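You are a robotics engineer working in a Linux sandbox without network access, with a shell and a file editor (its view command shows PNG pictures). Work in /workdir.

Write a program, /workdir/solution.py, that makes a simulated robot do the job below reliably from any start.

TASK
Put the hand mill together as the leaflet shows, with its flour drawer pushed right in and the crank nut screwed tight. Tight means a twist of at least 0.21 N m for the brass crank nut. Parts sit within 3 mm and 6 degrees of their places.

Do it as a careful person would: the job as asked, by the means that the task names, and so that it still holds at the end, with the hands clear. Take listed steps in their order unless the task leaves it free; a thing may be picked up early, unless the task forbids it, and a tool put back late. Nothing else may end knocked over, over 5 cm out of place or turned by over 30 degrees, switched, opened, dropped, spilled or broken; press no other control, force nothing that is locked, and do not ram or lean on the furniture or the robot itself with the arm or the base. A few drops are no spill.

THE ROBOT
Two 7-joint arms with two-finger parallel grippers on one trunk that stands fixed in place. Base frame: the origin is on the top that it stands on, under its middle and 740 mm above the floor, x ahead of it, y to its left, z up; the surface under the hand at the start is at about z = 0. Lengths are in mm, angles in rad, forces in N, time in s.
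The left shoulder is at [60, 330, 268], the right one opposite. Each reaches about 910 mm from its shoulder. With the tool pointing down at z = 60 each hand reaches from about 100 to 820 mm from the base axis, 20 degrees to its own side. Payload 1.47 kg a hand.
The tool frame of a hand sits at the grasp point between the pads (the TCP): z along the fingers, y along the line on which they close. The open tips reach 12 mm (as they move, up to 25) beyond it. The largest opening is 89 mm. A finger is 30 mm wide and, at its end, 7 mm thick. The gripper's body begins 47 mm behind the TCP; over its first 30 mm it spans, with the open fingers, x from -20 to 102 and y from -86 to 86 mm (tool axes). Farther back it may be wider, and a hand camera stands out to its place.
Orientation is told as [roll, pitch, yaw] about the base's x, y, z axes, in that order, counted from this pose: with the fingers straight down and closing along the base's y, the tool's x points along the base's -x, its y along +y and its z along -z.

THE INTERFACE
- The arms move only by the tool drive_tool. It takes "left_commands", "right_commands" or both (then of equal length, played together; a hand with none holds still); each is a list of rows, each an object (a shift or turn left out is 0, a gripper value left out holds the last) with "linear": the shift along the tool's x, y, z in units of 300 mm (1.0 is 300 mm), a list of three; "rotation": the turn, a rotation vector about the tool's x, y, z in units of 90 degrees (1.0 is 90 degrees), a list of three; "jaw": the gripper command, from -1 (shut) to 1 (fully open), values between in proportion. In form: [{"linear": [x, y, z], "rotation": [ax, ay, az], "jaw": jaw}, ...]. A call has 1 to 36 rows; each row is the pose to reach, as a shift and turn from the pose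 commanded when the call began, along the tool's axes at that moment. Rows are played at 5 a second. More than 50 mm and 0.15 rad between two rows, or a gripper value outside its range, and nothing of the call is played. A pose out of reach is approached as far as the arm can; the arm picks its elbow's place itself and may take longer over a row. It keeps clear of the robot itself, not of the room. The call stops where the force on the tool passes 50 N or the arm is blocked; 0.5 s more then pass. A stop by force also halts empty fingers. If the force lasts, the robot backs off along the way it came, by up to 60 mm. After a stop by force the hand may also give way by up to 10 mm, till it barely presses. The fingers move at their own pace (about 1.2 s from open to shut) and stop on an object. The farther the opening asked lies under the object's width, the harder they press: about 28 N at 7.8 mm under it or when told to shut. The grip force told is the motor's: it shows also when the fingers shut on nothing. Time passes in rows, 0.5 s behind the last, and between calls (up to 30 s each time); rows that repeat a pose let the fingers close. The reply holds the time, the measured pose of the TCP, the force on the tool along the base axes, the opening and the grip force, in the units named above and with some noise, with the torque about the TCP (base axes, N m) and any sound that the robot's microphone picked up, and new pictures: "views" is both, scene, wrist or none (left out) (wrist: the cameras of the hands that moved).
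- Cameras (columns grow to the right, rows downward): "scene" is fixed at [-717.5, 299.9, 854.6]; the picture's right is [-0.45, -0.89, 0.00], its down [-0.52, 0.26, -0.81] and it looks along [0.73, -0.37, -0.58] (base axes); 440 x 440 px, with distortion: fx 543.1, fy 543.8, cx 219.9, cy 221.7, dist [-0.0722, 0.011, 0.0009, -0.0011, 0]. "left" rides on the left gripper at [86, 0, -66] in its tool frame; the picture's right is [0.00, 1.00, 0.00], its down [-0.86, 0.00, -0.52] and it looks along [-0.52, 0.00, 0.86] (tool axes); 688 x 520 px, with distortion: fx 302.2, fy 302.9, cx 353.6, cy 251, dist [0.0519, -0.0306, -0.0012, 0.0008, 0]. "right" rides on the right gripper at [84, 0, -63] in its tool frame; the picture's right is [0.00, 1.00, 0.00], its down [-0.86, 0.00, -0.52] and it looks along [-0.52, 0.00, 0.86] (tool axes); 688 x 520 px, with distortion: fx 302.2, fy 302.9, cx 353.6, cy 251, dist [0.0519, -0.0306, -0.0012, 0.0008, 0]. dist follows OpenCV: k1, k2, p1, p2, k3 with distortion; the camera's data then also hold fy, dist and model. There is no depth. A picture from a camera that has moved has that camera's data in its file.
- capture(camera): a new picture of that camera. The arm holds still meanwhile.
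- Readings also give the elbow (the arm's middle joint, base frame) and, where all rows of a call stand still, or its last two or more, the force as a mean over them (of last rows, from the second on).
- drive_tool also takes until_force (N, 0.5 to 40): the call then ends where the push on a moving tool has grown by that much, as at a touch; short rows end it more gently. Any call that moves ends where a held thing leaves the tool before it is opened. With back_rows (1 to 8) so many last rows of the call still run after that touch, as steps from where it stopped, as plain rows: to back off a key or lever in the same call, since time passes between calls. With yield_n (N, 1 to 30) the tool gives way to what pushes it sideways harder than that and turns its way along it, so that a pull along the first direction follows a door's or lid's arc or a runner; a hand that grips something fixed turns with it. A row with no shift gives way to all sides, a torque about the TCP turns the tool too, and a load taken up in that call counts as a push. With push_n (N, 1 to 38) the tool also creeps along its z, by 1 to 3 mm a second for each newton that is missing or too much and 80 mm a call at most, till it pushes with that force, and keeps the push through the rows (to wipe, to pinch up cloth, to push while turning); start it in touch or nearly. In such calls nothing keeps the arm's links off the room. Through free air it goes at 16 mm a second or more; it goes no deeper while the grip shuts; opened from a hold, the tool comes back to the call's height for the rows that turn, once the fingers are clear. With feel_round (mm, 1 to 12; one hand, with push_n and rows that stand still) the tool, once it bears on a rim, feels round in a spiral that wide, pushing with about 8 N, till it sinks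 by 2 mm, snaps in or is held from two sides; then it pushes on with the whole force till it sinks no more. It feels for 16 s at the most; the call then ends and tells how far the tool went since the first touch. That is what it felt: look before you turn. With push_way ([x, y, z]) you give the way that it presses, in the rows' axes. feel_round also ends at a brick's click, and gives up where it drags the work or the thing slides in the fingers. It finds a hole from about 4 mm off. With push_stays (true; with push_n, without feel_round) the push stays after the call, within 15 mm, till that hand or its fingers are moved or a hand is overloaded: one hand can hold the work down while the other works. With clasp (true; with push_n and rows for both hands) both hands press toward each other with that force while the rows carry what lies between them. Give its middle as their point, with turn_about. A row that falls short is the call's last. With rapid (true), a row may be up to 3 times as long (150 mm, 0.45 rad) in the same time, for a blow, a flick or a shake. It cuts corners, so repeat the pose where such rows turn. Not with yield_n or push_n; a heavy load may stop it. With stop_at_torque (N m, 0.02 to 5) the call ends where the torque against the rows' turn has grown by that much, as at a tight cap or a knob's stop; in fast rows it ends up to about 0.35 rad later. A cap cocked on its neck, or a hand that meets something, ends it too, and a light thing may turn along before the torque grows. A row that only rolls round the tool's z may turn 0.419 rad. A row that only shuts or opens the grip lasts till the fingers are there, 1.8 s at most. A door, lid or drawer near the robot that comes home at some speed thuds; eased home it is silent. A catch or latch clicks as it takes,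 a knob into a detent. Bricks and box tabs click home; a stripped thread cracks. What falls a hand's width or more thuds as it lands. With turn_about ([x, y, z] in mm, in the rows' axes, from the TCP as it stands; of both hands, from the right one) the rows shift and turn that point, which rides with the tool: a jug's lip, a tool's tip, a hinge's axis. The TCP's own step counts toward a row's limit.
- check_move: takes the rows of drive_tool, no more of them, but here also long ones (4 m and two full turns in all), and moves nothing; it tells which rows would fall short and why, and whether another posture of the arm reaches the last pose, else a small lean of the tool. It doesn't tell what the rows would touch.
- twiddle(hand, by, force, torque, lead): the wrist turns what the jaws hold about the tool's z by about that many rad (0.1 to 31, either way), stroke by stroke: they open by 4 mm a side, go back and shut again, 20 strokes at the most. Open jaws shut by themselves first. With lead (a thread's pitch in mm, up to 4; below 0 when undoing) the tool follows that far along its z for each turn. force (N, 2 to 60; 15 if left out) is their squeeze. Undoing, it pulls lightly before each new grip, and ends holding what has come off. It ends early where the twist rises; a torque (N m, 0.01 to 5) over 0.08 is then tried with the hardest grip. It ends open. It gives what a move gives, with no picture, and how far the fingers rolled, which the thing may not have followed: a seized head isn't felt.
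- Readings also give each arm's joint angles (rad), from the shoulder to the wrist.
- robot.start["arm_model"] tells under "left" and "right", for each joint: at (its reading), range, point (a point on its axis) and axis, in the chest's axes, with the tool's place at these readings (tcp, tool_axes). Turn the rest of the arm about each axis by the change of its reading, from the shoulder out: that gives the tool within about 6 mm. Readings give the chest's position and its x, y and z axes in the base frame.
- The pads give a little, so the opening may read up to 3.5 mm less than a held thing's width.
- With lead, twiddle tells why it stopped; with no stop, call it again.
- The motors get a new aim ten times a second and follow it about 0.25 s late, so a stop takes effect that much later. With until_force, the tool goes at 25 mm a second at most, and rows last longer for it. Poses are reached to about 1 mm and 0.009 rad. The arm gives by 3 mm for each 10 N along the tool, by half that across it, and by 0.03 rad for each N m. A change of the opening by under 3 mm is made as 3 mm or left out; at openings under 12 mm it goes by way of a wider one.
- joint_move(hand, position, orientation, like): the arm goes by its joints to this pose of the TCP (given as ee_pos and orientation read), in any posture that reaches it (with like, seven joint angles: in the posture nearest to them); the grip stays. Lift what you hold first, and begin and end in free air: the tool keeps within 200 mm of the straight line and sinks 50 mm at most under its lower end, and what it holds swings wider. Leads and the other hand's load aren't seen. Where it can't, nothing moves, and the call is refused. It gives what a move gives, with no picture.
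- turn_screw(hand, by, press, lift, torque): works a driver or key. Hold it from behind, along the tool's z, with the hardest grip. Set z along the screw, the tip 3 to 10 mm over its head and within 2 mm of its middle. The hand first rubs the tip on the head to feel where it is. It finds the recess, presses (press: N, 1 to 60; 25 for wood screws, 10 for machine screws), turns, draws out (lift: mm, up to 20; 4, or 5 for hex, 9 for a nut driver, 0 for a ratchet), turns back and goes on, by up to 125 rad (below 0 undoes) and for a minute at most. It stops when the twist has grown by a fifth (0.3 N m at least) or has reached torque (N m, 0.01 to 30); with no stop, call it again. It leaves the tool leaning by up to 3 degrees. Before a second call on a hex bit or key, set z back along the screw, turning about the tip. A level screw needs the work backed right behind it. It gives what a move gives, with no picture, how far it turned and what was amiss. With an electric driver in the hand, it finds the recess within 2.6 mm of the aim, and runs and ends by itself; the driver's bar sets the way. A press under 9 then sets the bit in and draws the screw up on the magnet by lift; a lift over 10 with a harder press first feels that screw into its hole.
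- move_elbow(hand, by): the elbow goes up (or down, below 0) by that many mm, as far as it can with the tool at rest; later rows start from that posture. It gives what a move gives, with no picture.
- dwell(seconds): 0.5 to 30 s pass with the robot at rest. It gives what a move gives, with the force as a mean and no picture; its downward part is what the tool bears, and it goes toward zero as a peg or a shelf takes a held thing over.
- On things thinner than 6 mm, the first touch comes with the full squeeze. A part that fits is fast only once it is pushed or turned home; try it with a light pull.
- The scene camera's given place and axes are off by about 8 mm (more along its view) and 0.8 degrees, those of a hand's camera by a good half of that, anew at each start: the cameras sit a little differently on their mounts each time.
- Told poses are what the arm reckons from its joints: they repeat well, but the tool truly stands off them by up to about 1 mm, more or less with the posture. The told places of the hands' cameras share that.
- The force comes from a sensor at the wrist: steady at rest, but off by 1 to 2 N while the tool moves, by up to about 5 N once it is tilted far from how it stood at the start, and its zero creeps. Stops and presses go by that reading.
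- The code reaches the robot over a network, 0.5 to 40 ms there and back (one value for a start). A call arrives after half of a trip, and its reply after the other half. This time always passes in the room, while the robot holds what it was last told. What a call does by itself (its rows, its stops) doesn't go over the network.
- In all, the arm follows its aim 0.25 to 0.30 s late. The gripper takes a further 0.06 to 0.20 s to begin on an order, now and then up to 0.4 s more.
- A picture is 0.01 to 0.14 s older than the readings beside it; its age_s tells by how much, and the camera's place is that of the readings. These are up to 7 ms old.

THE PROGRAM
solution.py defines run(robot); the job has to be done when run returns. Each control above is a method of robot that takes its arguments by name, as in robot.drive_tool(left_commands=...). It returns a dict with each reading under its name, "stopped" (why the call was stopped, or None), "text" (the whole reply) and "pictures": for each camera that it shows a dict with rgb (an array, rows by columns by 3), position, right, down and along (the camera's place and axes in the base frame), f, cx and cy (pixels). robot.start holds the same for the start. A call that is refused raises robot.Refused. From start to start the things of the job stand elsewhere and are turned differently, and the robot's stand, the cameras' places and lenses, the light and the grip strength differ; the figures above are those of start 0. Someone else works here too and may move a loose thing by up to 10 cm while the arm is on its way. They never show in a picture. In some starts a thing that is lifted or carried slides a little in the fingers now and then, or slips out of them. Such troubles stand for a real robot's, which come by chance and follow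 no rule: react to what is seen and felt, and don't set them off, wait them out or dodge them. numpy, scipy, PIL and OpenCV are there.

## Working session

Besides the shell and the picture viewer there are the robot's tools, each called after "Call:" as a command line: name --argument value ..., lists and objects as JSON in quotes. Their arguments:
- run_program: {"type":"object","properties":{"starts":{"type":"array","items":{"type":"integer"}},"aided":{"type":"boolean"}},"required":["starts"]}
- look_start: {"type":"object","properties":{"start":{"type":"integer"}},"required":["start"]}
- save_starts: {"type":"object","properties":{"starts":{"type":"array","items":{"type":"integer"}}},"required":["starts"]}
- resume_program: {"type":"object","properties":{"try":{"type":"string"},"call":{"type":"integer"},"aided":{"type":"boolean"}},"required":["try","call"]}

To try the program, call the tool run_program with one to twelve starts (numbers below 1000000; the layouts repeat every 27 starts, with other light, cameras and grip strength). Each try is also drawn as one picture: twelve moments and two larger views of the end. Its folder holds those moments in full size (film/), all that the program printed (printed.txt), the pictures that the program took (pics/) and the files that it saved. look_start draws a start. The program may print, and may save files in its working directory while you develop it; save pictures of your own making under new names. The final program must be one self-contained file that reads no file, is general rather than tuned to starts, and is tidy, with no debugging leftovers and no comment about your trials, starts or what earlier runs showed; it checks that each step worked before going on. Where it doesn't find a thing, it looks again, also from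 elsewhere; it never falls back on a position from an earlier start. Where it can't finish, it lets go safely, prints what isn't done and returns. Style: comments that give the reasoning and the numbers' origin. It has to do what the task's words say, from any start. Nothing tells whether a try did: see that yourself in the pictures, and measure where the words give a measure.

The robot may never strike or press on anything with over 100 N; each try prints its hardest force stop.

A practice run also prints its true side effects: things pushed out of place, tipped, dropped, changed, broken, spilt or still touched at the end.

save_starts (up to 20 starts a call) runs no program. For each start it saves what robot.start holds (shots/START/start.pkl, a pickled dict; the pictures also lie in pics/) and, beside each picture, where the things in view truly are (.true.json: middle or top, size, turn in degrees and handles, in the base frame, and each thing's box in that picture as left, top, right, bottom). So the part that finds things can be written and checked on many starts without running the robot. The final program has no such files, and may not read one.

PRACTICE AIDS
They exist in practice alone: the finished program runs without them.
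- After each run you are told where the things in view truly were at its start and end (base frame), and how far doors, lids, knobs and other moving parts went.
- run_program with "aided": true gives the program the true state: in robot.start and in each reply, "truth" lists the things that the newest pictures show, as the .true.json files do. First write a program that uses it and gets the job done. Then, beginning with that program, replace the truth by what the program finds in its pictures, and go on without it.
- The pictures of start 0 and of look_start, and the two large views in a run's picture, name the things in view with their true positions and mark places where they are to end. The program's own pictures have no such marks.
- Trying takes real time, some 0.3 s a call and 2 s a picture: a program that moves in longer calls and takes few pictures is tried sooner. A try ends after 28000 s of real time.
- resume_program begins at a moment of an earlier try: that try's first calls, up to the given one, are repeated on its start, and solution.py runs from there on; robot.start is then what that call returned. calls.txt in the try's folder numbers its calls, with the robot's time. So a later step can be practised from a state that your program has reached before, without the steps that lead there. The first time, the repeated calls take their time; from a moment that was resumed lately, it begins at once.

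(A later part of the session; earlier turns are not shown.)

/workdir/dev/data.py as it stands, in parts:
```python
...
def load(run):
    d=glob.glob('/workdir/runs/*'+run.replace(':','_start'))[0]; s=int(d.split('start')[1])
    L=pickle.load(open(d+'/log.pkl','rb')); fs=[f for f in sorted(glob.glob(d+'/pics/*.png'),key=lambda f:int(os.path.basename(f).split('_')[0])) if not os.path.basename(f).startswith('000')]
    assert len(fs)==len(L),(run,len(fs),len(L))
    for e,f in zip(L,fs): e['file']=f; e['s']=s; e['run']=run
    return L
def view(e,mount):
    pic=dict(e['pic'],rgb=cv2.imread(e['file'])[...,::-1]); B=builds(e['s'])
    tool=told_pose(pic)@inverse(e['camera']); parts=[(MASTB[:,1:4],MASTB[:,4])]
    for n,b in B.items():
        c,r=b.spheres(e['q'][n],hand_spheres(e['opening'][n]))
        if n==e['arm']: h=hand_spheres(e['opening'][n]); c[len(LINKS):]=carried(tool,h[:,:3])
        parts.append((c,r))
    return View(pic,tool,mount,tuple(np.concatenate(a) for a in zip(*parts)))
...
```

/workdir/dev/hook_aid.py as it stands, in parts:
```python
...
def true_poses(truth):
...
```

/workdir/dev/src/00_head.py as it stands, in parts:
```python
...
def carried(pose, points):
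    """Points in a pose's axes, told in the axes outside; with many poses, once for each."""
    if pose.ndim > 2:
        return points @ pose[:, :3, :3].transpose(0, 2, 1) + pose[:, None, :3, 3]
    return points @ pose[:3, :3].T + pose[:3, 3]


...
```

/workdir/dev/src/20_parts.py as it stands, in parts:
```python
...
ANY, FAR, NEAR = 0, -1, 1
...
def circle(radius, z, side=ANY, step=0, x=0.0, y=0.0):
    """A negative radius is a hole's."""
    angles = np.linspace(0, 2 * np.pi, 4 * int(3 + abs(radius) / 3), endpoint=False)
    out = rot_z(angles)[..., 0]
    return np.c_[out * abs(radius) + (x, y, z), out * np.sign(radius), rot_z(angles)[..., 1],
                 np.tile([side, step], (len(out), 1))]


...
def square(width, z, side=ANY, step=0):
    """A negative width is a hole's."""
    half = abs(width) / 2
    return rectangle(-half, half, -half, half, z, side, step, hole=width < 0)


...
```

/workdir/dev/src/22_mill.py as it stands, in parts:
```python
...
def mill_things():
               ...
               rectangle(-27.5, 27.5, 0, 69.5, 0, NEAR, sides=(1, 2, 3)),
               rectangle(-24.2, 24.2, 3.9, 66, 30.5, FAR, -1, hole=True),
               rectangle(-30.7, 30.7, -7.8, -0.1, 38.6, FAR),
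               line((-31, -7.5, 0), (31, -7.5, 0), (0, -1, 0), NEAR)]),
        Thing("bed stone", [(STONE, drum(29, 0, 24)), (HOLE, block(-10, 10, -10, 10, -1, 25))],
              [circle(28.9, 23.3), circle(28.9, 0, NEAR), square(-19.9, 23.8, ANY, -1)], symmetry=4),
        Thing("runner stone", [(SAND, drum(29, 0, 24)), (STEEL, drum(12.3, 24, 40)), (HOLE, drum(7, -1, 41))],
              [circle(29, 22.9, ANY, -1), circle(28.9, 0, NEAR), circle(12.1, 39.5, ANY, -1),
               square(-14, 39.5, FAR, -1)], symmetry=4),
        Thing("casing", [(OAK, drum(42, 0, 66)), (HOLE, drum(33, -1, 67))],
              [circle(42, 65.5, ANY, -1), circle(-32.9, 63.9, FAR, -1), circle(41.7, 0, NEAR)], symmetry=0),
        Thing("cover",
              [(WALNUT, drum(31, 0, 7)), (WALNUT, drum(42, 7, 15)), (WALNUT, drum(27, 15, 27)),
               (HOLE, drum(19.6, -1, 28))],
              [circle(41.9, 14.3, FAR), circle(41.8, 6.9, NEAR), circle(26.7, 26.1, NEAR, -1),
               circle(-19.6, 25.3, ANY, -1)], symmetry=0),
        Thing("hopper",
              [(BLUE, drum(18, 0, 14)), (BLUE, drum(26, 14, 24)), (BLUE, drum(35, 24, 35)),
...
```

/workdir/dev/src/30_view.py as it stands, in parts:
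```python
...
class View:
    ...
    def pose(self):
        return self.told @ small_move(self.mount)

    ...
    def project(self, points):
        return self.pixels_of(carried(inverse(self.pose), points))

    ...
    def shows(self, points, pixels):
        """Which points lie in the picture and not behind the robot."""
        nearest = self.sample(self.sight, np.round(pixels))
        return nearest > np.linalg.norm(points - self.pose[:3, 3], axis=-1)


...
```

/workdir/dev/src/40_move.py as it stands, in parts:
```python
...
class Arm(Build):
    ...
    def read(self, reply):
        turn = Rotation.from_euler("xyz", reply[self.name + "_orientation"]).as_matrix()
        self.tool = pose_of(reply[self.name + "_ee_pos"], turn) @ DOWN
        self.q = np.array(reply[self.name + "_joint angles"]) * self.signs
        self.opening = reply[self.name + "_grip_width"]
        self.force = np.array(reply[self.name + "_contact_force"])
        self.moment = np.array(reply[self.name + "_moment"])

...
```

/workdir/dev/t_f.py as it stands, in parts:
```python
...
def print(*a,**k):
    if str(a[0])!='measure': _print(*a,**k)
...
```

```bash
cd /workdir; cat dev/src/60_job.py | tail -n +271
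```

```text
            above, home = self.take_aim(arm, step, turned)
            arm.go(raised(home, step.entry - step.seat + 4), 8)
            # On the rim, a second look comes before feeling round.
            last, short = np.inf if attempt else step.entry - step.seat, self.lower(arm, step)
            while SEATED < short < last - 2:
                self.coax(arm, step, short)
                last, short = short, self.lower(arm, step)
            if short <= SEATED:
                return
            arm.go(raised(arm.aim, above[2, 3] - arm.aim[2, 3]), 6)
        raise Trouble(f"the {step.name} does not go in")

    def fit_part(self, arm, step):
        thing = arm.load
        self.lower_home(arm, step)
        if step.name == "nut":
            self.fit_nut(arm)
            return
        self.let_go(arm, step.way(np.eye(4))[0][2, 3] - step.seat)
        view = arm.look()
        self.measure_mill(view)
        thing.pose = upright(*thing.pose[:2, 3], self.mill.pose[2, 3] + step.seat, yaw_of(thing.pose))
        rocks = 0.06 if step.name == "crank" else 1e-3
        self.room.measure(view, thing, play_of([2, 2, 0.3 if step.name == "shaft" else 3, rocks, rocks, 0.1]))
        print(step.name, "sits", six_of(inverse(self.mill.pose) @ thing.pose))
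        if step.name != "crank":
            self.take_in(thing)

    def fit_drawer(self, arm, step):
        drawer = arm.load
        above, on_apron, inside = self.take_aim(arm, step, self.bring(arm, self.way_in(step), 1))
        arm.go(above)
        arm.go(raised(on_apron, 6), 8)
        arm.straight(raised(on_apron, -3), 0.8, until_force=3)
        print("apron", arm.tool[2, 3] - on_apron[2, 3])
        height = arm.tool[2, 3] + 0.7 - on_apron[2, 3]
        arm.go(raised(on_apron, height))
        if not arm.straight(raised(inside, height), CREEP, until_force=TOUCH):
            raise Trouble("the drawer caught on its slot")
        self.let_go(arm, 60)
        self.push_drawer(drawer)

    def push_drawer(self, drawer):
        """The fingers' edges push on the drawer's front, to both sides of its knob."""
        start = (inverse(self.mill.pose) @ drawer.pose)[1, 3]
        options = []
        for arm in self.room.arms:
            clearance = self.planner.clearance(arm, 36, skip=["drawer"])
            for lean in (0, 0.2, -0.2, 0.4, -0.4):
                for turn in SIDES:
                    tool = Grip(36, 36, 16, lean).tool(turn, lean)
                    spheres = hand_spheres(36)
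                    centres = carried(tool, spheres[:, :3])
                    ahead = (centres[:, 1] + spheres[:, 3])[centres[:, 2] < 39].max() + 8
                    way = [self.mill.pose @ upright(0, y - ahead, z) @ tool
                           for y, z in ((start - 5, 70), (start - 5, 15), (-72, 15))]
                    plan = clearance.best_posture(way)
                    if plan:
                        cost = plan[0] + 3 * abs(lean) + 0.5 * joint_distance(arm.q, plan[1])
                        options.append((cost, arm, plan[1], way))
        if not options:
            raise Trouble("no hand can push the drawer")
        _, arm, posture, way = min(options, key=lambda option: option[0])
        self.room.make_way_for(arm)
        arm.grip(36)
        arm.travel(posture)
        before = self.mill.pose
        self.measure_mill(arm.look())
        way = [self.mill.pose @ inverse(before) @ pose for pose in way]
        arm.go(way[0])
        if not arm.straight(way[1], 4, until_force=TOUCH):
            raise Trouble("the fingers met something in front of the drawer")
        inward = self.mill.pose[:3, 1]
        arm.straight(pose_of(8 * inward) @ way[2], CREEP, until_force=TOUCH)
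        print("pushed", (arm.tool - way[2])[:3, 3] @ inward)
        arm.go(pose_of(-6 * inward) @ arm.aim)
        arm.go(raised(arm.aim, 55))
        view = arm.look()
        drawer.pose = self.mill.pose @ DrawerStep.HOME
        self.measure_mill(view)
        self.room.measure(view, drawer, play_of([1, 5, 1, 0.005, 0.005, 0.01]))
        print("drawer sits", six_of(inverse(self.mill.pose) @ drawer.pose))
        self.take_in(drawer)

    # --- The nut -----------------------------------------------------------------------------

    def look_at_nut(self, arm, wrist):
        """Measures nut and crank from above, with the last joint at this angle. Tells how far
        the nut stands over its seat."""
        nut, crank = self.things["nut"], self.things["crank"]
        for other_angle in (0, 1.5, -1.5):
            arm.travel(np.r_[self.over_nut[:6], np.clip(wrist + other_angle, -2.9, 2.9)])
            view = arm.look()
            self.measure_mill(view)
            # The crank may have turned along to anywhere, so it hides nothing as yet.
            crank.pose, yaw = None, yaw_of(crank.pose)
            found = self.room.measure(view, nut, play_of([3, 3, 3, 0.01, 0.01, 1e-3]),
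                                      [upright(z=z) for z in np.arange(-9, 9, 0.5)])
            crank.pose = upright(*nut.pose[:2, 3], self.mill.pose[2, 3] + 228, yaw)
            if found and self.find_crank_turn(view):
                if other_angle:
                    arm.travel(np.r_[self.over_nut[:6], wrist])
                return nut.pose[2, 3] - self.mill.pose[2, 3] - NUT_DOWN
        raise Trouble("the nut and the crank cannot be made out")

    def find_crank_turn(self, view):
        crank = self.things["crank"]
        before, options = crank.pose, []
        for turned in equal_turns(12):
            crank.pose = before @ turned
            sighting = self.room.sighting(view, crank)
            poses = [crank.pose @ upright(yaw=yaw) for yaw in np.radians(np.arange(-15, 15))]
            options += [(sighting.strength(pose) * len(sighting.edges) ** 0.5, pose) for pose in poses if len(sighting.edges)]
        crank.pose = max(options, key=lambda option: option[0], default=(0, before))[1]
        return self.room.measure(view, crank, play_of([1, 1, 1, 0.04, 0.04, 0.1]))

    def on_nut(self, arm):
        """Lowers the open fingers round the nut."""
        x, y, z = self.things["nut"].pose[:3, 3]
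        tool = upright(x, y, z, yaw_of(arm.aim @ self.grip.tool(0, 0))) @ self.grip.tool(0, 0)
        arm.go(raised(tool, 22), 10)
        if not arm.straight(tool, 3, until_force=TOUCH):
            raise Trouble("the fingers met something beside the nut")

    def off_nut(self, arm):
        arm.grip(self.grip.opening)
        arm.go(raised(arm.aim, 45), 12)

    def turn_nut(self, arm, by, per_row, torque):
        """One clockwise stroke; tells whether the twist rose to the torque."""
        self.on_nut(arm)
        arm.grip(0)
        if abs(arm.opening - self.grip.width) > 3.5:
            raise Trouble("the fingers did not close on the nut")
        angles = np.linspace(0, by, int(by / per_row) + 2)[1:]
        reply = arm.play([arm.aim @ upright(yaw=angle) for angle in angles], stop_at_torque=torque)
        self.off_nut(arm)
        return "torque" in (reply["stopped"] or "")

    def run_nut_down(self, arm):
        """Once the nut is down, it only takes the crank round with it, which does no harm."""
        nut, to_go = self.things["nut"], 247 - NUT_DOWN
        for _ in range(4):
            angle = 2 * np.pi * (to_go / PITCH + 0.7)
            for _ in range(4):
                reply = arm.call("twiddle", arm.aim, hand=arm.name, by=min(angle, 31), torque=0.15, lead=PITCH)
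                arm.aim = arm.tool
                angle -= reply["fingers rolled"]
                if reply["stopped"] or angle < 1:
                    break
            nut.pose = upright(*arm.tool[:2, 3], self.mill.pose[2, 3] + NUT_DOWN)
            self.off_nut(arm)
            to_go = self.look_at_nut(arm, 0)
            print("to go", to_go)
            if to_go < 1.5:
                return
            self.on_nut(arm)
        raise Trouble("the nut does not run down its thread")

    def turn_crank_to(self, arm, yaw):
        """By the nut, and clockwise only, which cannot loosen it."""
        for _ in range(5):
            by = (yaw_of(self.things["crank"].pose) - yaw + 0.06) % (2 * np.pi) - 0.06
            print("crank to turn", by)
            if by < 0.05:
                return
            by = min(by - 0.01, 3.3)
            self.look_at_nut(arm, -by / 2)
            self.turn_nut(arm, by, 0.12, 0.2)
            self.look_at_nut(arm, by / 2)
        raise Trouble("the crank does not turn")

    def tighten(self, arm):
        """Crank, shaft and runner turn at 0.07 N m, so the other hand has to stop the crank."""
        crank, helper = self.things["crank"], self.room.other(arm)
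        stop = self.planner.crank_stop(helper, upright(*crank.pose[:3, 3]), self.turning(self.over_nut))
        if not stop:
            raise Trouble("the other hand cannot reach the crank")
        _, posture, way, bearing = stop
        self.turn_crank_to(arm, bearing + 0.7)
        helper.grip(0)
        helper.travel(posture)
        helper.go(way[1], 8)
        tight = False
        for torque in (0.3, 0.3, 0.3, 0.24, 0.24):
            # The stop pushes the crank sideways; the pads take that best when they face that way.
            facing = arm.q[6] + yaw_of(arm.tool @ DOWN) - bearing - 0.4
            self.look_at_nut(arm, wrap(facing + 0.5, np.pi) - 0.5)
            tight = self.turn_nut(arm, 1.2, 0.035, torque)
            if tight:
                break
        helper.go(way[0], 12)
        helper.travel(helper.home)
        if not tight:
            raise Trouble("the nut is down, but could not be tightened")

    def fit_nut(self, arm):
        nut = arm.load
        options = arm.postures(raised(arm.tool, 38))
        self.over_nut = options[cdist([arm.q], options).argmin()]
        nut.in_hand = arm.load = None
        self.run_nut_down(arm)
        self.tighten(arm)
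        self.look_at_nut(arm, arm.q[6])
        self.turn_crank_to(arm, yaw_of(self.mill.pose))
        arm.travel(arm.home)

    # --- The whole ---------------------------------------------------------------------------

    def attempt(self, step):
        plan = self.plan(step)
        move = (not plan or plan.cost > 2 * EASY) and self.prepare(step)
        print("plan", step.name, plan and (round(plan.cost, 1), plan.arm.name, round(tilt_of(plan.grasp), 2), plan.posture), move and move[0].name)
        if move:
            moved, plan, spot = move
            self.pick(self.things[moved.name], plan)
            self.put_down(plan.arm, spot)
            return False
        if not plan:
            raise RuntimeError("no plan")
        self.pick(self.things[step.name], plan)
        (self.fit_drawer if step.name == "drawer" else self.fit_part)(plan.arm, step)
        return True

    def run(self):
        self.room.survey()
        for step in STEPS:
            for _ in range(6):
                try:
                    if self.attempt(step):
                        break
                except (Slipped, Lost) as trouble:
                    print("TROUBLE", step.name, trouble)
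                    arm = self.room.last_arm
                    if arm.load and isinstance(trouble, Lost):
                        raise
                    if arm.load:
                        arm.load.in_hand = arm.load = None
                    arm.look()
                    arm.grip(self.grip.opening)
                    arm.go(raised(arm.aim, max(30, 200 - arm.aim[2, 3])))
                    self.room.find_things([arm.look()])


def way_down(spot):
    return [raised(spot, 55), spot]


def run(robot):
    Job(robot).run()
```

```bash
cd /workdir; python3 - <<'E'
p='dev/src/22_mill.py'
s=open(p).read()
s=s.replace("""               square(-14, 39.5, FAR, -1)], symmetry=4),""","""               square(-14, 39.5, FAR, -1)]
              + [circle(-3.4, 23.3, ANY, -1, x, y) for x, y in ((16, 0), (0, 16), (-16, 0), (0, -16))], symmetry=4),""")
open(p,'w').write(s)
E
cat dev/common.py dev/data.py dev/ddata.py; cd dev; timeout 560 python3 t_f.py
```

```text
import sys,glob,pickle,json,time,os; sys.path.insert(0,'/workdir/dev')
exec(''.join(open(f).read() for f in sorted(glob.glob('/workdir/dev/src/*.py'))))
from mont import mont
np.set_printoptions(suppress=True,linewidth=200,precision=2)
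class FakeRobot:
    def __init__(s,start): s.start=start
def truth_of(s):
    T={}
    for c in ('scene','left','right'):
        for t in json.load(open(f'/workdir/shots/{s%27}/pics/000_{c}.true.json'))['things']: T[t['name']]=t
    return T
def tool_of(d,n): return pose_of(d[n+'_ee_pos'],Rotation.from_euler('xyz',d[n+'_orientation']).as_matrix())@DOWN
def view_of(d,mounts,n=None,bare=False):
    n=n or list(d['pictures'])[0]
    tool=tool_of(d,n); h=hand_spheres(d[n+'_grip_width'])
    if bare: h=h[:0]
    return View(d['pictures'][n],tool,mounts[n],(carried(tool,h[:,:3]),h[:,3]))
def draw(sightings,scale=3,pad=25,gain=1.0):
    v=sightings[0].view
    px=np.concatenate([s.expected(s.pose)[0] for s in sightings if len(s.edges)] or [np.array([[344,260.]])])
    x0,y0=np.maximum(px.min(0)-pad,0).astype(int); x1,y1=(px.max(0)+pad).astype(int)
    im=np.clip(v.rgb[y0:y1,x0:x1,::-1]*gain,0,255).astype(np.uint8)
    if scale>20: scale=scale/max(im.shape[:2])
    im=cv2.resize(im,None,fx=scale,fy=scale,interpolation=cv2.INTER_CUBIC)
    for s in sightings:
        if not len(s.edges): continue
        p,_=s.expected(s.pose)
        ok=(np.abs(s.misses()[0])<1)&(s.weight>0.1) if hasattr(s,'found') else np.zeros(len(p),bool)
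        for q,o in zip(p,ok):
            cv2.circle(im,tuple((((q-[x0,y0]+0.5)*scale-0.5)*16).round().astype(int)),20,(0,255,0) if o else (255,0,255),-1,cv2.LINE_AA,4)
    return im
def finger_fit(views):
    import copy
    v=copy.copy(views[0]); v.smooth=np.max([w.smooth for w in views],0); v.rgb=v.smooth; v.sight=np.full_like(v.sight,1e4)
    f=open_fingers(); s=Sighting(v,f)
    q=fit([s],{f:RIGID},reaches=(40,25,12,6,3),calibrate=True)
    return s,q
def rectify(v,pose,z,half,res=0.2,cx=0,cy=0,grid=10,gain=1):
    xs=np.arange(-half,half,res)
    P=grid_points(xs+cx,xs+cy,z).transpose(1,0,2)[::-1]
    im=np.clip(v.sample(v.rgb,v.project(carried(pose,P)))[...,::-1]*gain,0,255).astype(np.uint8).copy()
    for g in np.arange(-200,201,grid):
        i=int(round((g-cx+half)/res)); j=len(xs)-1-int(round((g-cy+half)/res))
        for gy in np.arange(-200,201,grid):
            jj=len(xs)-1-int(round((gy-cy+half)/res))
            cv2.circle(im,(i,jj),1,(0,0,255) if g and gy else (255,255,0),-1)
    return im
_init=Thing.__init__
def _init2(self,name,solids,edges,*a,**k):
    _init(self,name,solids,edges,*a,**k); self.groups=[len(e) for e in edges]
    self.edges=np.c_[self.edges,np.repeat(np.arange(len(edges)),self.groups)]
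Thing.__init__=_init2
exec(open('/workdir/dev/truthmap.py').read())
def dims(sightings,quiet=False):
    """per edge group: shift along out and along z that best explains the misses; applied"""
    th=sightings[0].thing; rows=[]
    for s in sightings:
        if not len(s.edges): continue
        m,J,_=s.misses(); rows.append(np.c_[s.edges[:,11],m,(J[:,:3]*s.edges[:,3:6]).sum(1),J[:,2],s.weight])
    rows=np.concatenate(rows); out=[]
    for g in range(len(th.groups)):
        r=rows[rows[:,0]==g]
        if len(r)<4: out.append((g,0,0,0,0,0,0)); continue
        x=np.zeros(2)
        for sc in (2,1,.7,.5):
            w=r[:,4]/(1+((r[:,1]+r[:,2:4]@x)/sc)**2)**2
            H=r[:,2:4].T*w@r[:,2:4]+np.eye(2)*0.3
            x=-np.linalg.solve(H,r[:,2:4].T*w@r[:,1])
        res=r[:,1]+r[:,2:4]@x
        k=th.edges[:,11]==g; th.edges[k,:3]+=th.edges[k,3:6]*x[0]+[0,0,x[1]]
        out.append((g,len(r),np.mean((np.abs(res)<1)&(r[:,4]>.1)),np.median(np.abs(res)),*np.sqrt(np.diag(np.linalg.inv(H)))*.5,0))
    return out
def report(th,orig,out):
    for g,n,ok,med,s1,s2,_ in out:
        k=np.flatnonzero(th.edges[:,11]==g)[0]; e=th.edges[k]; d=e[:3]-orig[k,:3]
        print(f'   {th.name} g{g} at {e[:3].round(2)} out {e[3:6].round(0)} d_out {d[:2]@e[3:5]:+.2f}±{s1:.2f} dz {d[2]:+.2f}±{s2:.2f} n={n} ok={ok:.2f} med={med:.2f}')
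from common import *
class FakeRoom: pass
_B={}
def builds(s):
    if s not in _B:
        st=pickle.load(open(f'/workdir/shots/{s%27}/start.pkl','rb')); _B[s]={n:Build(n,st) for n in('left','right')}
    return _B[s]
MASTB=np.array(beads(0, (0, 0, 25), (0, 0, 85), 60, 2) + beads(0, (-5, 0, 110), (-170, 0, 750), 30, 22))
def load(run):
    d=glob.glob('/workdir/runs/*'+run.replace(':','_start'))[0]; s=int(d.split('start')[1])
    L=pickle.load(open(d+'/log.pkl','rb')); fs=[f for f in sorted(glob.glob(d+'/pics/*.png'),key=lambda f:int(os.path.basename(f).split('_')[0])) if not os.path.basename(f).startswith('000')]
    assert len(fs)==len(L),(run,len(fs),len(L))
    for e,f in zip(L,fs): e['file']=f; e['s']=s; e['run']=run
    return L
def view(e,mount):
    pic=dict(e['pic'],rgb=cv2.imread(e['file'])[...,::-1]); B=builds(e['s'])
    tool=told_pose(pic)@inverse(e['camera']); parts=[(MASTB[:,1:4],MASTB[:,4])]
    for n,b in B.items():
        c,r=b.spheres(e['q'][n],hand_spheres(e['opening'][n]))
        if n==e['arm']: h=hand_spheres(e['opening'][n]); c[len(LINKS):]=carried(tool,h[:,:3])
        parts.append((c,r))
    return View(pic,tool,mount,tuple(np.concatenate(a) for a in zip(*parts)))
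def scene_of(e):
    """things at their true poses for this picture; the held one in hand"""
    T=mill_things(); TP=true_poses([t for t in e['all_truth'].values() if t['tilt']<3])
    for n,p in TP.items(): T[n].pose=p
    if e['load']:
        n,ih=e['load']; th=T[n]; ih=ih.copy(); now=true_poses(e['truth']).get(n)
        if now is not None: ih=upright(z=(inverse(e['tool'])@now)[2,3]-ih[2,3])@ih
        th.in_hand=ih; th.pose=None
    return T
def sight(v,T,th):
    oth=[s for o in T.values() if o is not th and (o.pose is not None or o.held) for s in placed(v.tool@o.in_hand if o.held else o.pose,o.solids)]
    return Sighting(v,th,oth)
from data import *
RUNS=['019:%d'%s for s in (0,1,3,4,6,8,11,12,15)]+['012:2','012:3','012:5','018:7','012:9','014:10','018:13','014:16','018:2','015:16','015:9']
def survey(r):
    L=load(r); es=[x for x in L if x['where']=='look_round'][:8]; rounds={}; s=es[0]['s']
    for arm in ('right','left'):
        m=np.zeros(6); rounds[arm]=[view(e,m) for e in es if e['arm']==arm]; calibrate_by_fingers(rounds[arm])
    TP=true_poses(list(es[-1]['all_truth'].values()))
    if 'holder' not in TP: TP['holder']=raised(TP['shaft'],-8)
    return rounds,TP
019:0 leaf 51x92 base 71x99/43x73 casi 100x98 hopp 57x85 hold 78x97/48x45 cove 84x84 draw 63x96/32x66 runn 84x95/20x54 bed  90x100 cran 79x90/24x58 nut 86x97 21 s
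019:1 leaf 44x91/34x68 base 71x94/44x64 casi 70x98 hopp 71x88 hold 87x89/57x40 cove 78x92 draw 69x100/38x80 runn 76x86/21x57 bed  103x98 cran 57x97/20x66 nut 77x89 21 s
019:3 leaf 40x89 base 68x97/39x67 casi 87x99 hopp 52x90 hold 80x97/48x44 cove 90x88 draw 76x98/42x64 runn 91x98/22x55 bed  82x100 cran 68x94/24x68 nut 78x95 19 s
019:4 leaf 43x93/41x49 base 81x96/41x65 casi 85x99 hopp 49x86 hold 60x100/45x47 cove 82x95 draw 59x97/34x54 runn 73x96 bed  69x100 cran 83x95/30x57 nut 95x99 20 s
019:6 leaf 41x89 base 77x98/47x61 casi 85x99 hopp 59x86 hold 71x100/49x45 cove 89x93 draw 79x100/41x68 runn 68x91 bed  55x98 cran 75x94 nut 79x99 20 s
019:8 leaf?0.84 base 59x84/38x63 casi 83x99 hopp 61x78 hold 63x96/40x47 cove 88x81 draw 68x89/40x64 runn 60x86/21x56 bed  82x92 cran 65x94 nut 92x87 19 s
019:11 leaf 38x90 base 80x97/44x67 casi 79x98 hopp 49x79 hold 71x100 cove 90x85 draw 68x97/38x58 runn 77x97/22x57 bed  88x100 cran 76x96 nut 86x98 20 s
019:12 leaf 42x85 base 79x98/41x73 casi 98x98 hopp 65x90 hold 71x100/45x43 cove 87x84 draw 65x100/34x59 runn 79x95/23x56 bed  109x100 cran 74x90/18x57 nut 105x95 19 s
019:15 leaf 41x91 base 66x96/36x62 casi 60x96 hopp 49x80 hold 52x90/42x45 cove 82x90 draw 69x91/38x62 runn 69x90 bed  78x99 cran 67x92/23x57 nut 93x96 20 s
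012:2 leaf 31x84 base 66x96/42x69 casi 86x97 hopp 61x79 hold 84x100/47x40 cove 91x86 draw 76x90 runn 91x92/21x55 bed  88x100 cran 67x92/18x63 nut 70x97 20 s
012:3 leaf 43x87 base 65x97/38x66 casi 86x99 hopp 54x90 hold 81x98/44x45 cove 89x91 draw 76x97/42x62 runn 91x98/22x54 bed  78x99 cran 65x93/24x67 nut 76x95 19 s
012:5 leaf 39x88 base 54x100/36x73 casi 71x99 hopp 52x87 hold 63x100/38x41 cove 83x88 draw 68x95/37x58 runn 83x98 bed  71x99 cran 57x94/20x60 nut 73x99 20 s
018:7 leaf 41x92 base 91x99/50x70 casi 96x99 hopp 54x92 hold 75x97/49x43 cove 80x85 draw 67x96/36x65 runn 94x98/22x62 bed  96x99 cran 74x95/18x55 nut 88x99 19 s
012:9 leaf 42x94 base 84x96/42x62 casi 92x98 hopp 56x83 hold 62x100/37x41 cove 83x92 draw 70x98/38x62 runn 84x94/21x62 bed  78x99 cran 60x97 nut 60x94 20 s
014:10 leaf 39x92 base 70x89/44x64 casi 88x98 hopp 56x84 hold 80x99/40x46 cove 88x92 draw 69x100/36x73 runn 95x98/17x64 bed  52x100 cran 76x95/23x62 nut 83x93 20 s
018:13 leaf 40x97 base 75x96/38x63 casi 87x99 hopp 65x86 hold 55x98/58x43 cove 91x79 draw 62x96/31x55 runn 89x97/23x57 bed  99x100 cran 62x93 nut 80x93 19 s
014:16 leaf 53x97 base 68x100/43x69 casi 83x96 hopp 70x89 hold 77x94/49x42 cove 75x95 draw 68x99/43x58 runn 81x98/21x54 bed  98x100/23x62 cran 62x88/16x60 nut 85x96 17 s
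```

```bash
cd /workdir; cat dev/tr.sh; dev/tr.sh 018:2 'leg' 150 | sed -n '8,40p' | cut -c1-150; ls runs | tail -30 | tr '\n' ' '
```

```text
#!/bin/bash
# tr.sh RUN:START [regex]  : comment lines, stops and push texts
d=$(ls -d /workdir/runs/*${1/:/_start}); grep -E "${2:-^#|stopped|TEXT|Error|Trouble}" $d/trace.txt | sed -E "s/right joints allow[^|]*//; s/left joints allow[^|]*//; s/ +/ /g; s/the commanded pose[^{]*//; s/play<straight<//; s/\{'until_force': [0-9.]+\}//" | cut -c1-${3:-210}
14 t=18.6 l leg<<genexpr><try_travel<travel 0 aim [340.2 239. 334.2] off [ 0.1 -0.1 -0.2] [ 1. 4. -3.] F [-0.4 0.5 0.1] M [-0.08 -0.07 0.01] w 88.9 
16 t=21.1 l leg<<genexpr><try_travel<travel 0 aim [340.2 238.8 333.9] off [0.1 0.3 0.1] [-4. -1. 2.] F [ 0. -0.1 0.1] M [ 0.01 -0.01 0. ] w 88.9 
18 t=24.0 l leg<<genexpr><try_travel<travel 0 aim [243.4 371.7 325.4] off [ 0.4 -0.1 -0.2] [-1. -6. -2.] F [-0.3 0.3 0.1] M [-0.03 -0.04 -0.01] w 88.9
19 t=26.0 l leg<<genexpr><try_travel<travel 0 aim [154.3 496.4 261.9] off [-0.4 -0.3 0. ] [ 2. -2. -1.] F [0.1 0.5 0.4] M [-0.06 0.02 0. ] w 88.9 
20 t=27.8 l leg<<genexpr><try_travel<travel 0 aim [-39.1 602.3 335. ] off [-0. -0.6 -0.7] [-6. 0. -2.] F [0.1 0.5 0.5] M [-0.07 0.01 0. ] w 88.9 
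22 t=30.9 r leg<<genexpr><try_travel<travel 0 aim [ 337.1 -125.4 110. ] off [0.4 0.5 0.4] [-3. 1. 1.] F [0.1 0. 0.1] M [0. 0.01 0.01] w 70.0 
33 t=44.5 r leg<<genexpr><try_travel<travel 0 aim [ 337.1 -125.7 110. ] off [ 0.4 -0.2 -0.1] [3. 1. 4.] F [0.3 0. 0.3] M [-0.02 0.03 0.02] w 70.3 
44 t=58.8 r leg<<genexpr><try_travel<travel 0 aim [ 334. -123.4 110. ] off [ 0.1 -0.4 0.5] [-2. 1. 1.] F [ 0.2 0.1 -0.1] M [-0.01 0.03 0.02] w 70.3 
55 t=72.1 r leg<<genexpr><try_travel<travel 0 aim [ 333.6 -122.7 110. ] off [-0.1 0.3 0.2] [ 1. 1. -3.] F [ 0.1 0.2 -0.3] M [-0.04 0.03 0.02] w 70.0 
66 t=85.4 r leg<<genexpr><try_travel<travel 0 aim [ 333. -123.2 110. ] off [-0. 0.4 0.4] [ 2. 3. -1.] F [0.4 0.2 0. ] M [-0.03 0.06 0.02] w 70.0 
77 t=101.7 r leg<<genexpr><try_travel<travel 0 aim [ 335.6 -126.3 110. ] off [-0.2 0.1 -0. ] [ 5. -2. 0.] F [0.3 0.1 0. ] M [-0.01 0.04 0.03] w 70.0 
88 t=116.5 r leg<<genexpr><try_travel<travel 0 aim [ 521.3 -375.6 110. ] off [-0.4 0.5 0.2] [-0. -1. -4.] F [-0.2 0.3 -0.3] M [-0.04 -0.04 0.01] w 74.
95 t=128.2 r leg<leg<<genexpr><try_travel 0 aim [ 380.5 -381.7 239.9] off [-0.4 0.1 0.7] [3. 3. 3.] F [ 0. 0.3 -1.8] M [-0.05 0.01 0.01] w 58.1 
96 t=129.8 r leg<leg<<genexpr><try_travel 0 aim [ 298.2 -335.7 146.8] off [ 0.6 -0.6 0.7] [-2. -1. -5.] F [-0.4 0.9 -2.1] M [-0.12 -0.05 0.02] w 58.1 
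105 t=144.8 r leg<leg<<genexpr><try_travel 0 aim [ 367.9 -264.9 212.1] off [ 0.6 -0.3 0.1] [-4. -4. -2.] F [-0.1 0.2 -0.2] M [-0.05 -0.01 0. ] w 74.5 
106 t=146.4 r leg<leg<<genexpr><try_travel 0 aim [428.9 -99.6 110. ] off [ 0.4 -0.1 -0.1] [ 0. -3. 2.] F [ 0.3 0.4 -0.2] M [-0.06 0.03 0.01] w 74.5 
113 t=158.8 r leg<leg<<genexpr><try_travel 0 aim [ 361.1 -258.7 224.2] off [-0.7 0.1 0.6] [-1. -2. -3.] F [ 0. 0.5 -2.3] M [-0.08 0. 0. ] w 57.7 
114 t=160.6 r leg<leg<<genexpr><try_travel 0 aim [ 297.2 -333.7 154.9] off [ 0.1 -0.1 -0.3] [-0. -2. 0.] F [ 0.1 0.1 -2. ] M [-0.04 0.01 0.01] w 57.7 
126 t=174.2 r leg<leg<<genexpr><try_travel 0 aim [ 371.6 -225.9 238.8] off [ 0.2 -0.4 -0.4] [ 1. -1. 1.] F [0.2 0.4 0.1] M [-0.07 0.03 0. ] w 88.9 
127 t=175.8 r leg<leg<<genexpr><try_travel 0 aim [381.4 10.1 110. ] off [-0.1 -0.4 -0. ] [-3. -7. -1.] F [ 0.1 0.7 -0.3] M [-0.11 0.01 0.01] w 88.9 
134 t=186.8 r leg<leg<<genexpr><try_travel 0 aim [ 358.7 -205. 260.7] off [-0.6 0. 0.3] [-0. -3. 1.] F [ 0.2 0.4 -0.7] M [-0.06 0.03 0.01] w 84.0 
135 t=188.4 r leg<leg<<genexpr><try_travel 0 aim [ 295.9 -334. 189.2] off [0.2 0. 0.5] [ 2. -2. -0.] F [ 0.2 0.6 -0.9] M [-0.08 0.03 0.02] w 84.0 
145 t=209.4 r leg<<genexpr><try_travel<travel 0 aim [136.6 -67.4 110. ] off [-0.5 -0.5 0.1] [-2. -4. -4.] F [ 0.2 0.4 -0.4] M [-0.08 0.03 0.02] w 70.0
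152 t=221.4 r leg<<genexpr><try_travel<bring 0 aim [ 296.1 -334.2 204.7] off [-0.3 0.4 -0.3] [-3. -1. -0.] F [ 0.3 0.4 -0.5] M [-0.07 0.04 0.01] w 53.
161 t=231.9 r leg<leg<<genexpr><try_travel 0 aim [ 363.2 -294.9 259.2] off [ 0.3 -0.1 -0.2] [ 1. -2. 0.] F [ 0.1 0.4 -0.1] M [-0.06 0.01 0. ] w 31.5 
162 t=233.5 r leg<leg<<genexpr><try_travel 0 aim [ 481.4 -252.8 123. ] off [-0.2 0.3 0.9] [ 0. -4. 1.] F [-0.1 0.3 -0.2] M [-0.06 0. 0.01] w 31.5 
169 t=243.6 r leg<<genexpr><try_travel<bring 0 aim [ 294.8 -334.6 241.2] off [-0.2 0.5 0.4] [-1. 4. 2.] F [ 0.3 0.5 -1.2] M [-0.09 0.05 0.01] w 22.4 
178 t=255.4 r leg<leg<<genexpr><try_travel 0 aim [ 472.7 -306.9 283.7] off [ 0.4 -0.1 0.6] [-0. -2. -2.] F [ 0. 0.5 -0.2] M [-0.09 0. 0.01] w 34.6 
179 t=257.1 r leg<leg<<genexpr><try_travel 0 aim [ 649. -240. 193.] off [ 0. -0.1 0.3] [-5. -4. -3.] F [0.1 0.5 0.2] M [-0.07 0. 0.01] w 34.6 
186 t=266.9 r leg<leg<<genexpr><try_travel 0 aim [ 482. -301.5 324.6] off [-0.2 0.3 0. ] [-4. -3. -1.] F [ 0.2 0.4 -1.7] M [-0.07 0.03 0.01] w 14.3 
187 t=268.6 r leg<leg<<genexpr><try_travel 0 aim [ 297. -333.7 338. ] off [-0.6 0.1 -0. ] [-3. 3. 2.] F [ 0.3 0.5 -1.8] M [-0.07 0.04 0.01] w 14.3 
198 t=293.9 r leg<leg<<genexpr><try_travel 0 aim [ 444.9 -109.2 294.8] off [-0.9 0.4 0.3] [-1. -3. -3.] F [0.2 0.4 0.1] M [-0.06 0.04 0.01] w 39.5 
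199 t=295.5 r leg<leg<<genexpr><try_travel 0 aim [360.2 204.1 110. ] off [-0.8 -1.2 1.4] [ 1. -0. -2.] F [ 0.4 -0.1 -0.4] M [-0.01 0.09 0.01] w 39.5 
005_start4 006_start4 007_start14 008_start21 009_start9 010_start9 011_start16 012_start2 012_start3 012_start5 012_start9 013_start9 014_start10 014_start16 015_start16 015_start9 016_start9 017_start9 018_start13 018_start2 018_start7 019_start0 019_start1 019_start11 019_start12 019_start15 019_start3 019_start4 019_start6 019_start8 
```

```bash
cd /workdir; dev/tr.sh 018:2 '^#' 170 | cut -c1-150 | head -90
```

```text
# missing: []
# plan drawer (np.float64(3.5), 'right', np.float64(0.4), array([-0.7 , -0.3 , 1.11, 2.54, 0.78, 1.04, -2.41])) False
# measure drawer 67 0.97 [-0.15 -0.23 0.17 0. 0. 0. ]
# TROUBLE drawer the fingers did not close on the drawer
# missing: []
# plan drawer (np.float64(3.5), 'right', np.float64(0.4), array([-0.7 , -0.3 , 1.11, 2.54, 0.77, 1.04, -2.41])) False
# measure drawer 67 1.0 [-0.92 -0.32 -0.13 0. -0. -0.01]
# TROUBLE drawer the fingers did not close on the drawer
# missing: []
# plan drawer (np.float64(3.6), 'right', np.float64(0.2), array([ 0.47, -0.2 , 0.08, 2.63, 0.31, 0.77, -1.95])) False
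# measure drawer 66 1.0 [ 0.07 0.75 0.23 0. -0. -0. ]
# TROUBLE drawer the fingers did not close on the drawer
# missing: []
# plan drawer (np.float64(3.6), 'right', np.float64(0.2), array([ 0.79, -0.21, -0.24, 2.64, 0.22, 0.75, -1.87])) False
# measure drawer 66 1.0 [-0.79 0.01 0.34 0. -0. -0. ]
# TROUBLE drawer the fingers did not close on the drawer
# missing: []
# plan drawer (np.float64(3.6), 'right', np.float64(0.2), array([ 0.62, -0.21, -0.07, 2.64, 0.27, 0.76, -1.91])) False
# measure drawer 66 1.0 [-0.09 0.08 0.14 0. -0. -0. ]
# TROUBLE drawer the fingers did not close on the drawer
# missing: []
# plan drawer (np.float64(3.6), 'right', np.float64(0.4), array([-0.5 , -0.23, 0.92, 2.56, 0.71, 0.98, 0.8 ])) False
# measure drawer 73 0.86 [-0.68 0.32 -0.11 0. 0. 0. ]
# TROUBLE drawer the fingers did not close on the drawer
# missing: []
# plan bed stone (np.float64(3.4), 'right', np.float64(0.0), array([ 0.02, 0.15, -0.11, 2.23, 0.02, 0.77, -0.15])) False
# measure bed stone 89 0.88 [ 0.29 0.74 -0.4 -0. -0. -0.01]
# measure bed stone held 79 0.91 [ 1.69 0.17 -0.37 0. -0.01 -0. ]
# measure bed stone held 78 0.94 [-0.21 0.06 0.41 0. 0. -0. ]
# measure base 208 1.0 [-0.2 0.45 0.17 -0. 0. 0. ]
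# measure bed stone held 56 0.91 [ 0.88 0.02 -0.78 -0. 0. 0. ]
# bed stone short -0.3 0.5 [0. 0.4 0.4]
# measure base 272 1.0 [ 0.2 -0.18 0.34 0. 0. -0. ]
# measure bed stone 70 1.0 [-0.03 1.04 0.68 0. 0. -0.01]
# bed stone sits [-0.6 -0.09 62.68 -0. -0. 3.14]
# plan runner stone (np.float64(2.8), 'right', np.float64(0.0), array([ 0.79, 0.06, -0.23, 2.34, 0.02, 0.74, -0.95])) False
# measure runner stone 101 0.91 [ 0.79 -0.13 0.42 0. 0. -0.01]
# measure runner stone held 82 0.89 [ 0.79 0.15 -0.84 0. 0. 0. ]
# measure runner stone held 83 0.84 [-0.21 0.06 0.15 -0. 0.01 0. ]
# measure base 194 0.8 [-0.49 -0.25 -0.52 -0. -0. -0. ]
# measure runner stone held 83 0.84 [ 0.19 0.01 -0.07 -0. 0. -0. ]
# runner stone short 8.1 8.2 [ 1.2 0.7 -2.5]
# measure runner stone held 82 0.87 [-0.12 -0.04 -0.02 0. -0. -0. ]
# runner stone short 1.0 1.0 [ 0.6 0.4 -2. ]
# measure base 176 0.91 [-0.07 -0.09 -0.05 -0. -0. 0. ]
# measure runner stone 103 0.84 [-1.41 1.32 0.55 -0. -0. -0.01]
# runner stone sits [-0.39 -0.24 86.55 0. -0. 1.17]
# plan casing (np.float64(2.3), 'right', np.float64(0.0), array([ 0.91, 0.16, -0.1 , 2.21, 0.02, 0.77, -0.19])) False
# measure casing 95 0.97 [-0.35 -0.67 0.28 0. 0. -0.03]
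# measure casing held 74 0.78 [ 1.47 0.19 -0.46 0. 0. -0. ]
# measure casing held 73 0.62 [ 0.01 0.06 -0.02 0. -0. 0. ]
# measure base 213 1.0 [ 0.83 0.41 0.72 0. 0. -0. ]
# measure casing held 60 0.51 [ 0.04 -0.01 -0.09 0. -0. -0. ]
# casing short -0.3 -0.2 [0.1 0.7 0.5]
# measure base 221 0.98 [-0.31 -0.09 -0.21 -0. -0. -0. ]
# measure casing 86 0.84 [ 1.13 -1.92 -0.39 -0. -0. -0. ]
# casing sits [-1.07 -0.77 61.61 0. 0. -1.57]
# plan cover (np.float64(2.6), 'right', np.float64(0.0), array([ 2.37, -1.03, -1.12, 2.8 , -0.97, 1.2 , 0.27])) False
# measure cover 106 0.85 [ 0.06 -0.07 -0.06 -0. -0. -0.05]
# measure cover held 78 0.81 [ 0.38 0.14 0.18 0. -0.01 -0. ]
# measure cover held 78 0.83 [ 0.03 -0.01 -0.09 0. 0. 0. ]
# measure base 157 0.84 [ 0.09 -0.61 -0.48 -0. 0. 0. ]
# measure cover held 77 0.96 [ 0.13 0.04 -0.1 0. -0. 0. ]
# cover short -0.1 0.0 [0.8 0.1 0.3]
# measure base 130 0.88 [-0.29 -0.2 0.14 0. -0. -0. ]
# measure cover 107 0.86 [-0.5 -1.18 -0.48 -0. -0. -0. ]
# cover sits [ -1.02 -0.96 120.52 0. 0. -0.39]
# plan hopper (np.float64(1.0), 'right', np.float64(0.0), array([ 0.28, 0.02, -0.1 , 2.35, 0. , 0.78, 0.61])) False
# measure hopper 146 0.97 [ 1.33 0.33 0.08 0. -0. 0.2 ]
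# measure hopper held 119 0.98 [ 1.71 0.19 -0.52 -0. -0. -0. ]
# measure hopper held 119 0.96 [ 0.07 -0.02 -0.01 0. -0. -0. ]
# measure base 223 0.88 [ 0.23 0.52 0.29 0. -0. 0. ]
# measure hopper held 117 0.92 [ 0.23 0.07 -0.12 0. -0. 0. ]
# hopper short -0.0 0.1 [0.5 0.3 0.5]
# measure base 199 0.86 [-0.1 -0.1 -0.07 0. 0. 0. ]
# measure hopper 140 0.99 [ 1.43 0.96 0.07 -0. 0. 0.01]
# hopper sits [ -1.62 -1.49 134.07 -0. 0. -3.14]
# plan shaft (np.float64(1.0), 'right', np.float64(0.0), array([ 0.1 , 0.45, 0.07, 1.54, -0.03, 1.15, -0.23])) False
# measure holder 28 1.0 [-0.95 0.29 0. -0. 0. 0. ]
# measure shaft held 16 0.94 [ 0.11 0.11 0.66 0. -0. -0. ]
# measure shaft held 16 1.0 [ 0.01 0.06 0.12 0. -0. 0. ]
# measure base 313 0.82 [ 0.53 0.16 0.39 0. -0. -0. ]
# measure shaft held 16 0.38 [ 0. 0.06 14.48 0. -0. 0. ]
# shaft short -1.7 -1.7 [-0.2 0.3 2. ]
# measure base 323 0.88 [ 1.44 -0.16 0.03 -0.01 -0. -0. ]
# measure shaft 16 0.81 [-0.51 -0.49 0.02 0. -0. 0. ]
# shaft sits [ -2.24 -1.49 110.02 0.01 0. -0.4 ]
# plan crank (np.float64(2.1), 'right', np.float64(0.0), array([ 1.03, 0.6 , 0.04, 1.56, -0.03, 0.99, -0.53])) False
# measure crank 86 0.66 [-0.09 -1.27 0.37 -0. -0. -0. ]
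# measure crank held 93 0.67 [ 0.91 0.13 0.13 -0. 0.01 -0.01]
```

```bash
cd /workdir/dev; cat mont.py; cat > t_s1.py <<'E'
from data import *
ims=[]
for r in ('018:2','015:9','018:13','018:7'):
    L=load(r)
    for e in L:
        TP=true_poses([t for t in e['all_truth'].values()])
        if 'shaft' not in TP: continue
        v=view(e,e['mount']); p=TP['shaft']; c=carried(p,np.array([0,0,90.])); eye=v.pose[:3,3]
        d=np.linalg.norm(c-eye); pts=carried(p,np.array([[0,0,35.],[0,0,144]])); px=v.project(pts)
        if v.shows(pts,px).all() and not (e['load'] and e['load'][0]=='shaft') and p[2,3]<20:
            ln=np.linalg.norm(px[0]-px[1]); m=px.mean(0); h=int(ln*0.8)+15
            im=cv2.getRectSubPix(v.rgb,(2*h,2*h),tuple(m)); ims.append((ln,cv2.resize(im[...,::-1].astype(np.uint8),(400,400),interpolation=cv2.INTER_CUBIC)))
ims.sort(key=lambda o:-o[0]); print([round(o[0]) for o in ims][:12])
cv2.imwrite('/tmp/a.png',np.vstack([np.hstack([o[1] for o in ims[k:k+3]]) for k in (0,3)]))
E
python3 t_s1.py
```

```text
import sys,cv2,numpy as np
def mont(ims,cols,out,labels=None):
    h=max(i.shape[0] for i in ims);w=max(i.shape[1] for i in ims)
    rows=(len(ims)+cols-1)//cols
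    M=np.zeros((rows*h,cols*w,3),np.uint8)
    for k,i in enumerate(ims):
        M[k//cols*h:k//cols*h+i.shape[0],k%cols*w:k%cols*w+i.shape[1]]=i
        if labels: cv2.putText(M,str(labels[k]),(k%cols*w+3,k//cols*h+14),0,0.45,(0,255,255),1)
    cv2.imwrite(out,M)
if __name__=='__main__':
    cols=int(sys.argv[1]); sc=float(sys.argv[2]); crop=eval(sys.argv[3]); fs=sys.argv[4:]
    ims=[cv2.imread(f) for f in fs]
    if crop: ims=[i[crop[1]:crop[3],crop[0]:crop[2]] for i in ims]
    ims=[cv2.resize(i,None,fx=sc,fy=sc,interpolation=cv2.INTER_CUBIC if sc>1 else cv2.INTER_AREA) for i in ims]
    mont(ims,cols,'/workdir/dev/v.png',[f.split('/')[-1][:-4] for f in fs])
[87, 86, 85, 66, 65, 63, 63, 63, 62, 62, 62]
```

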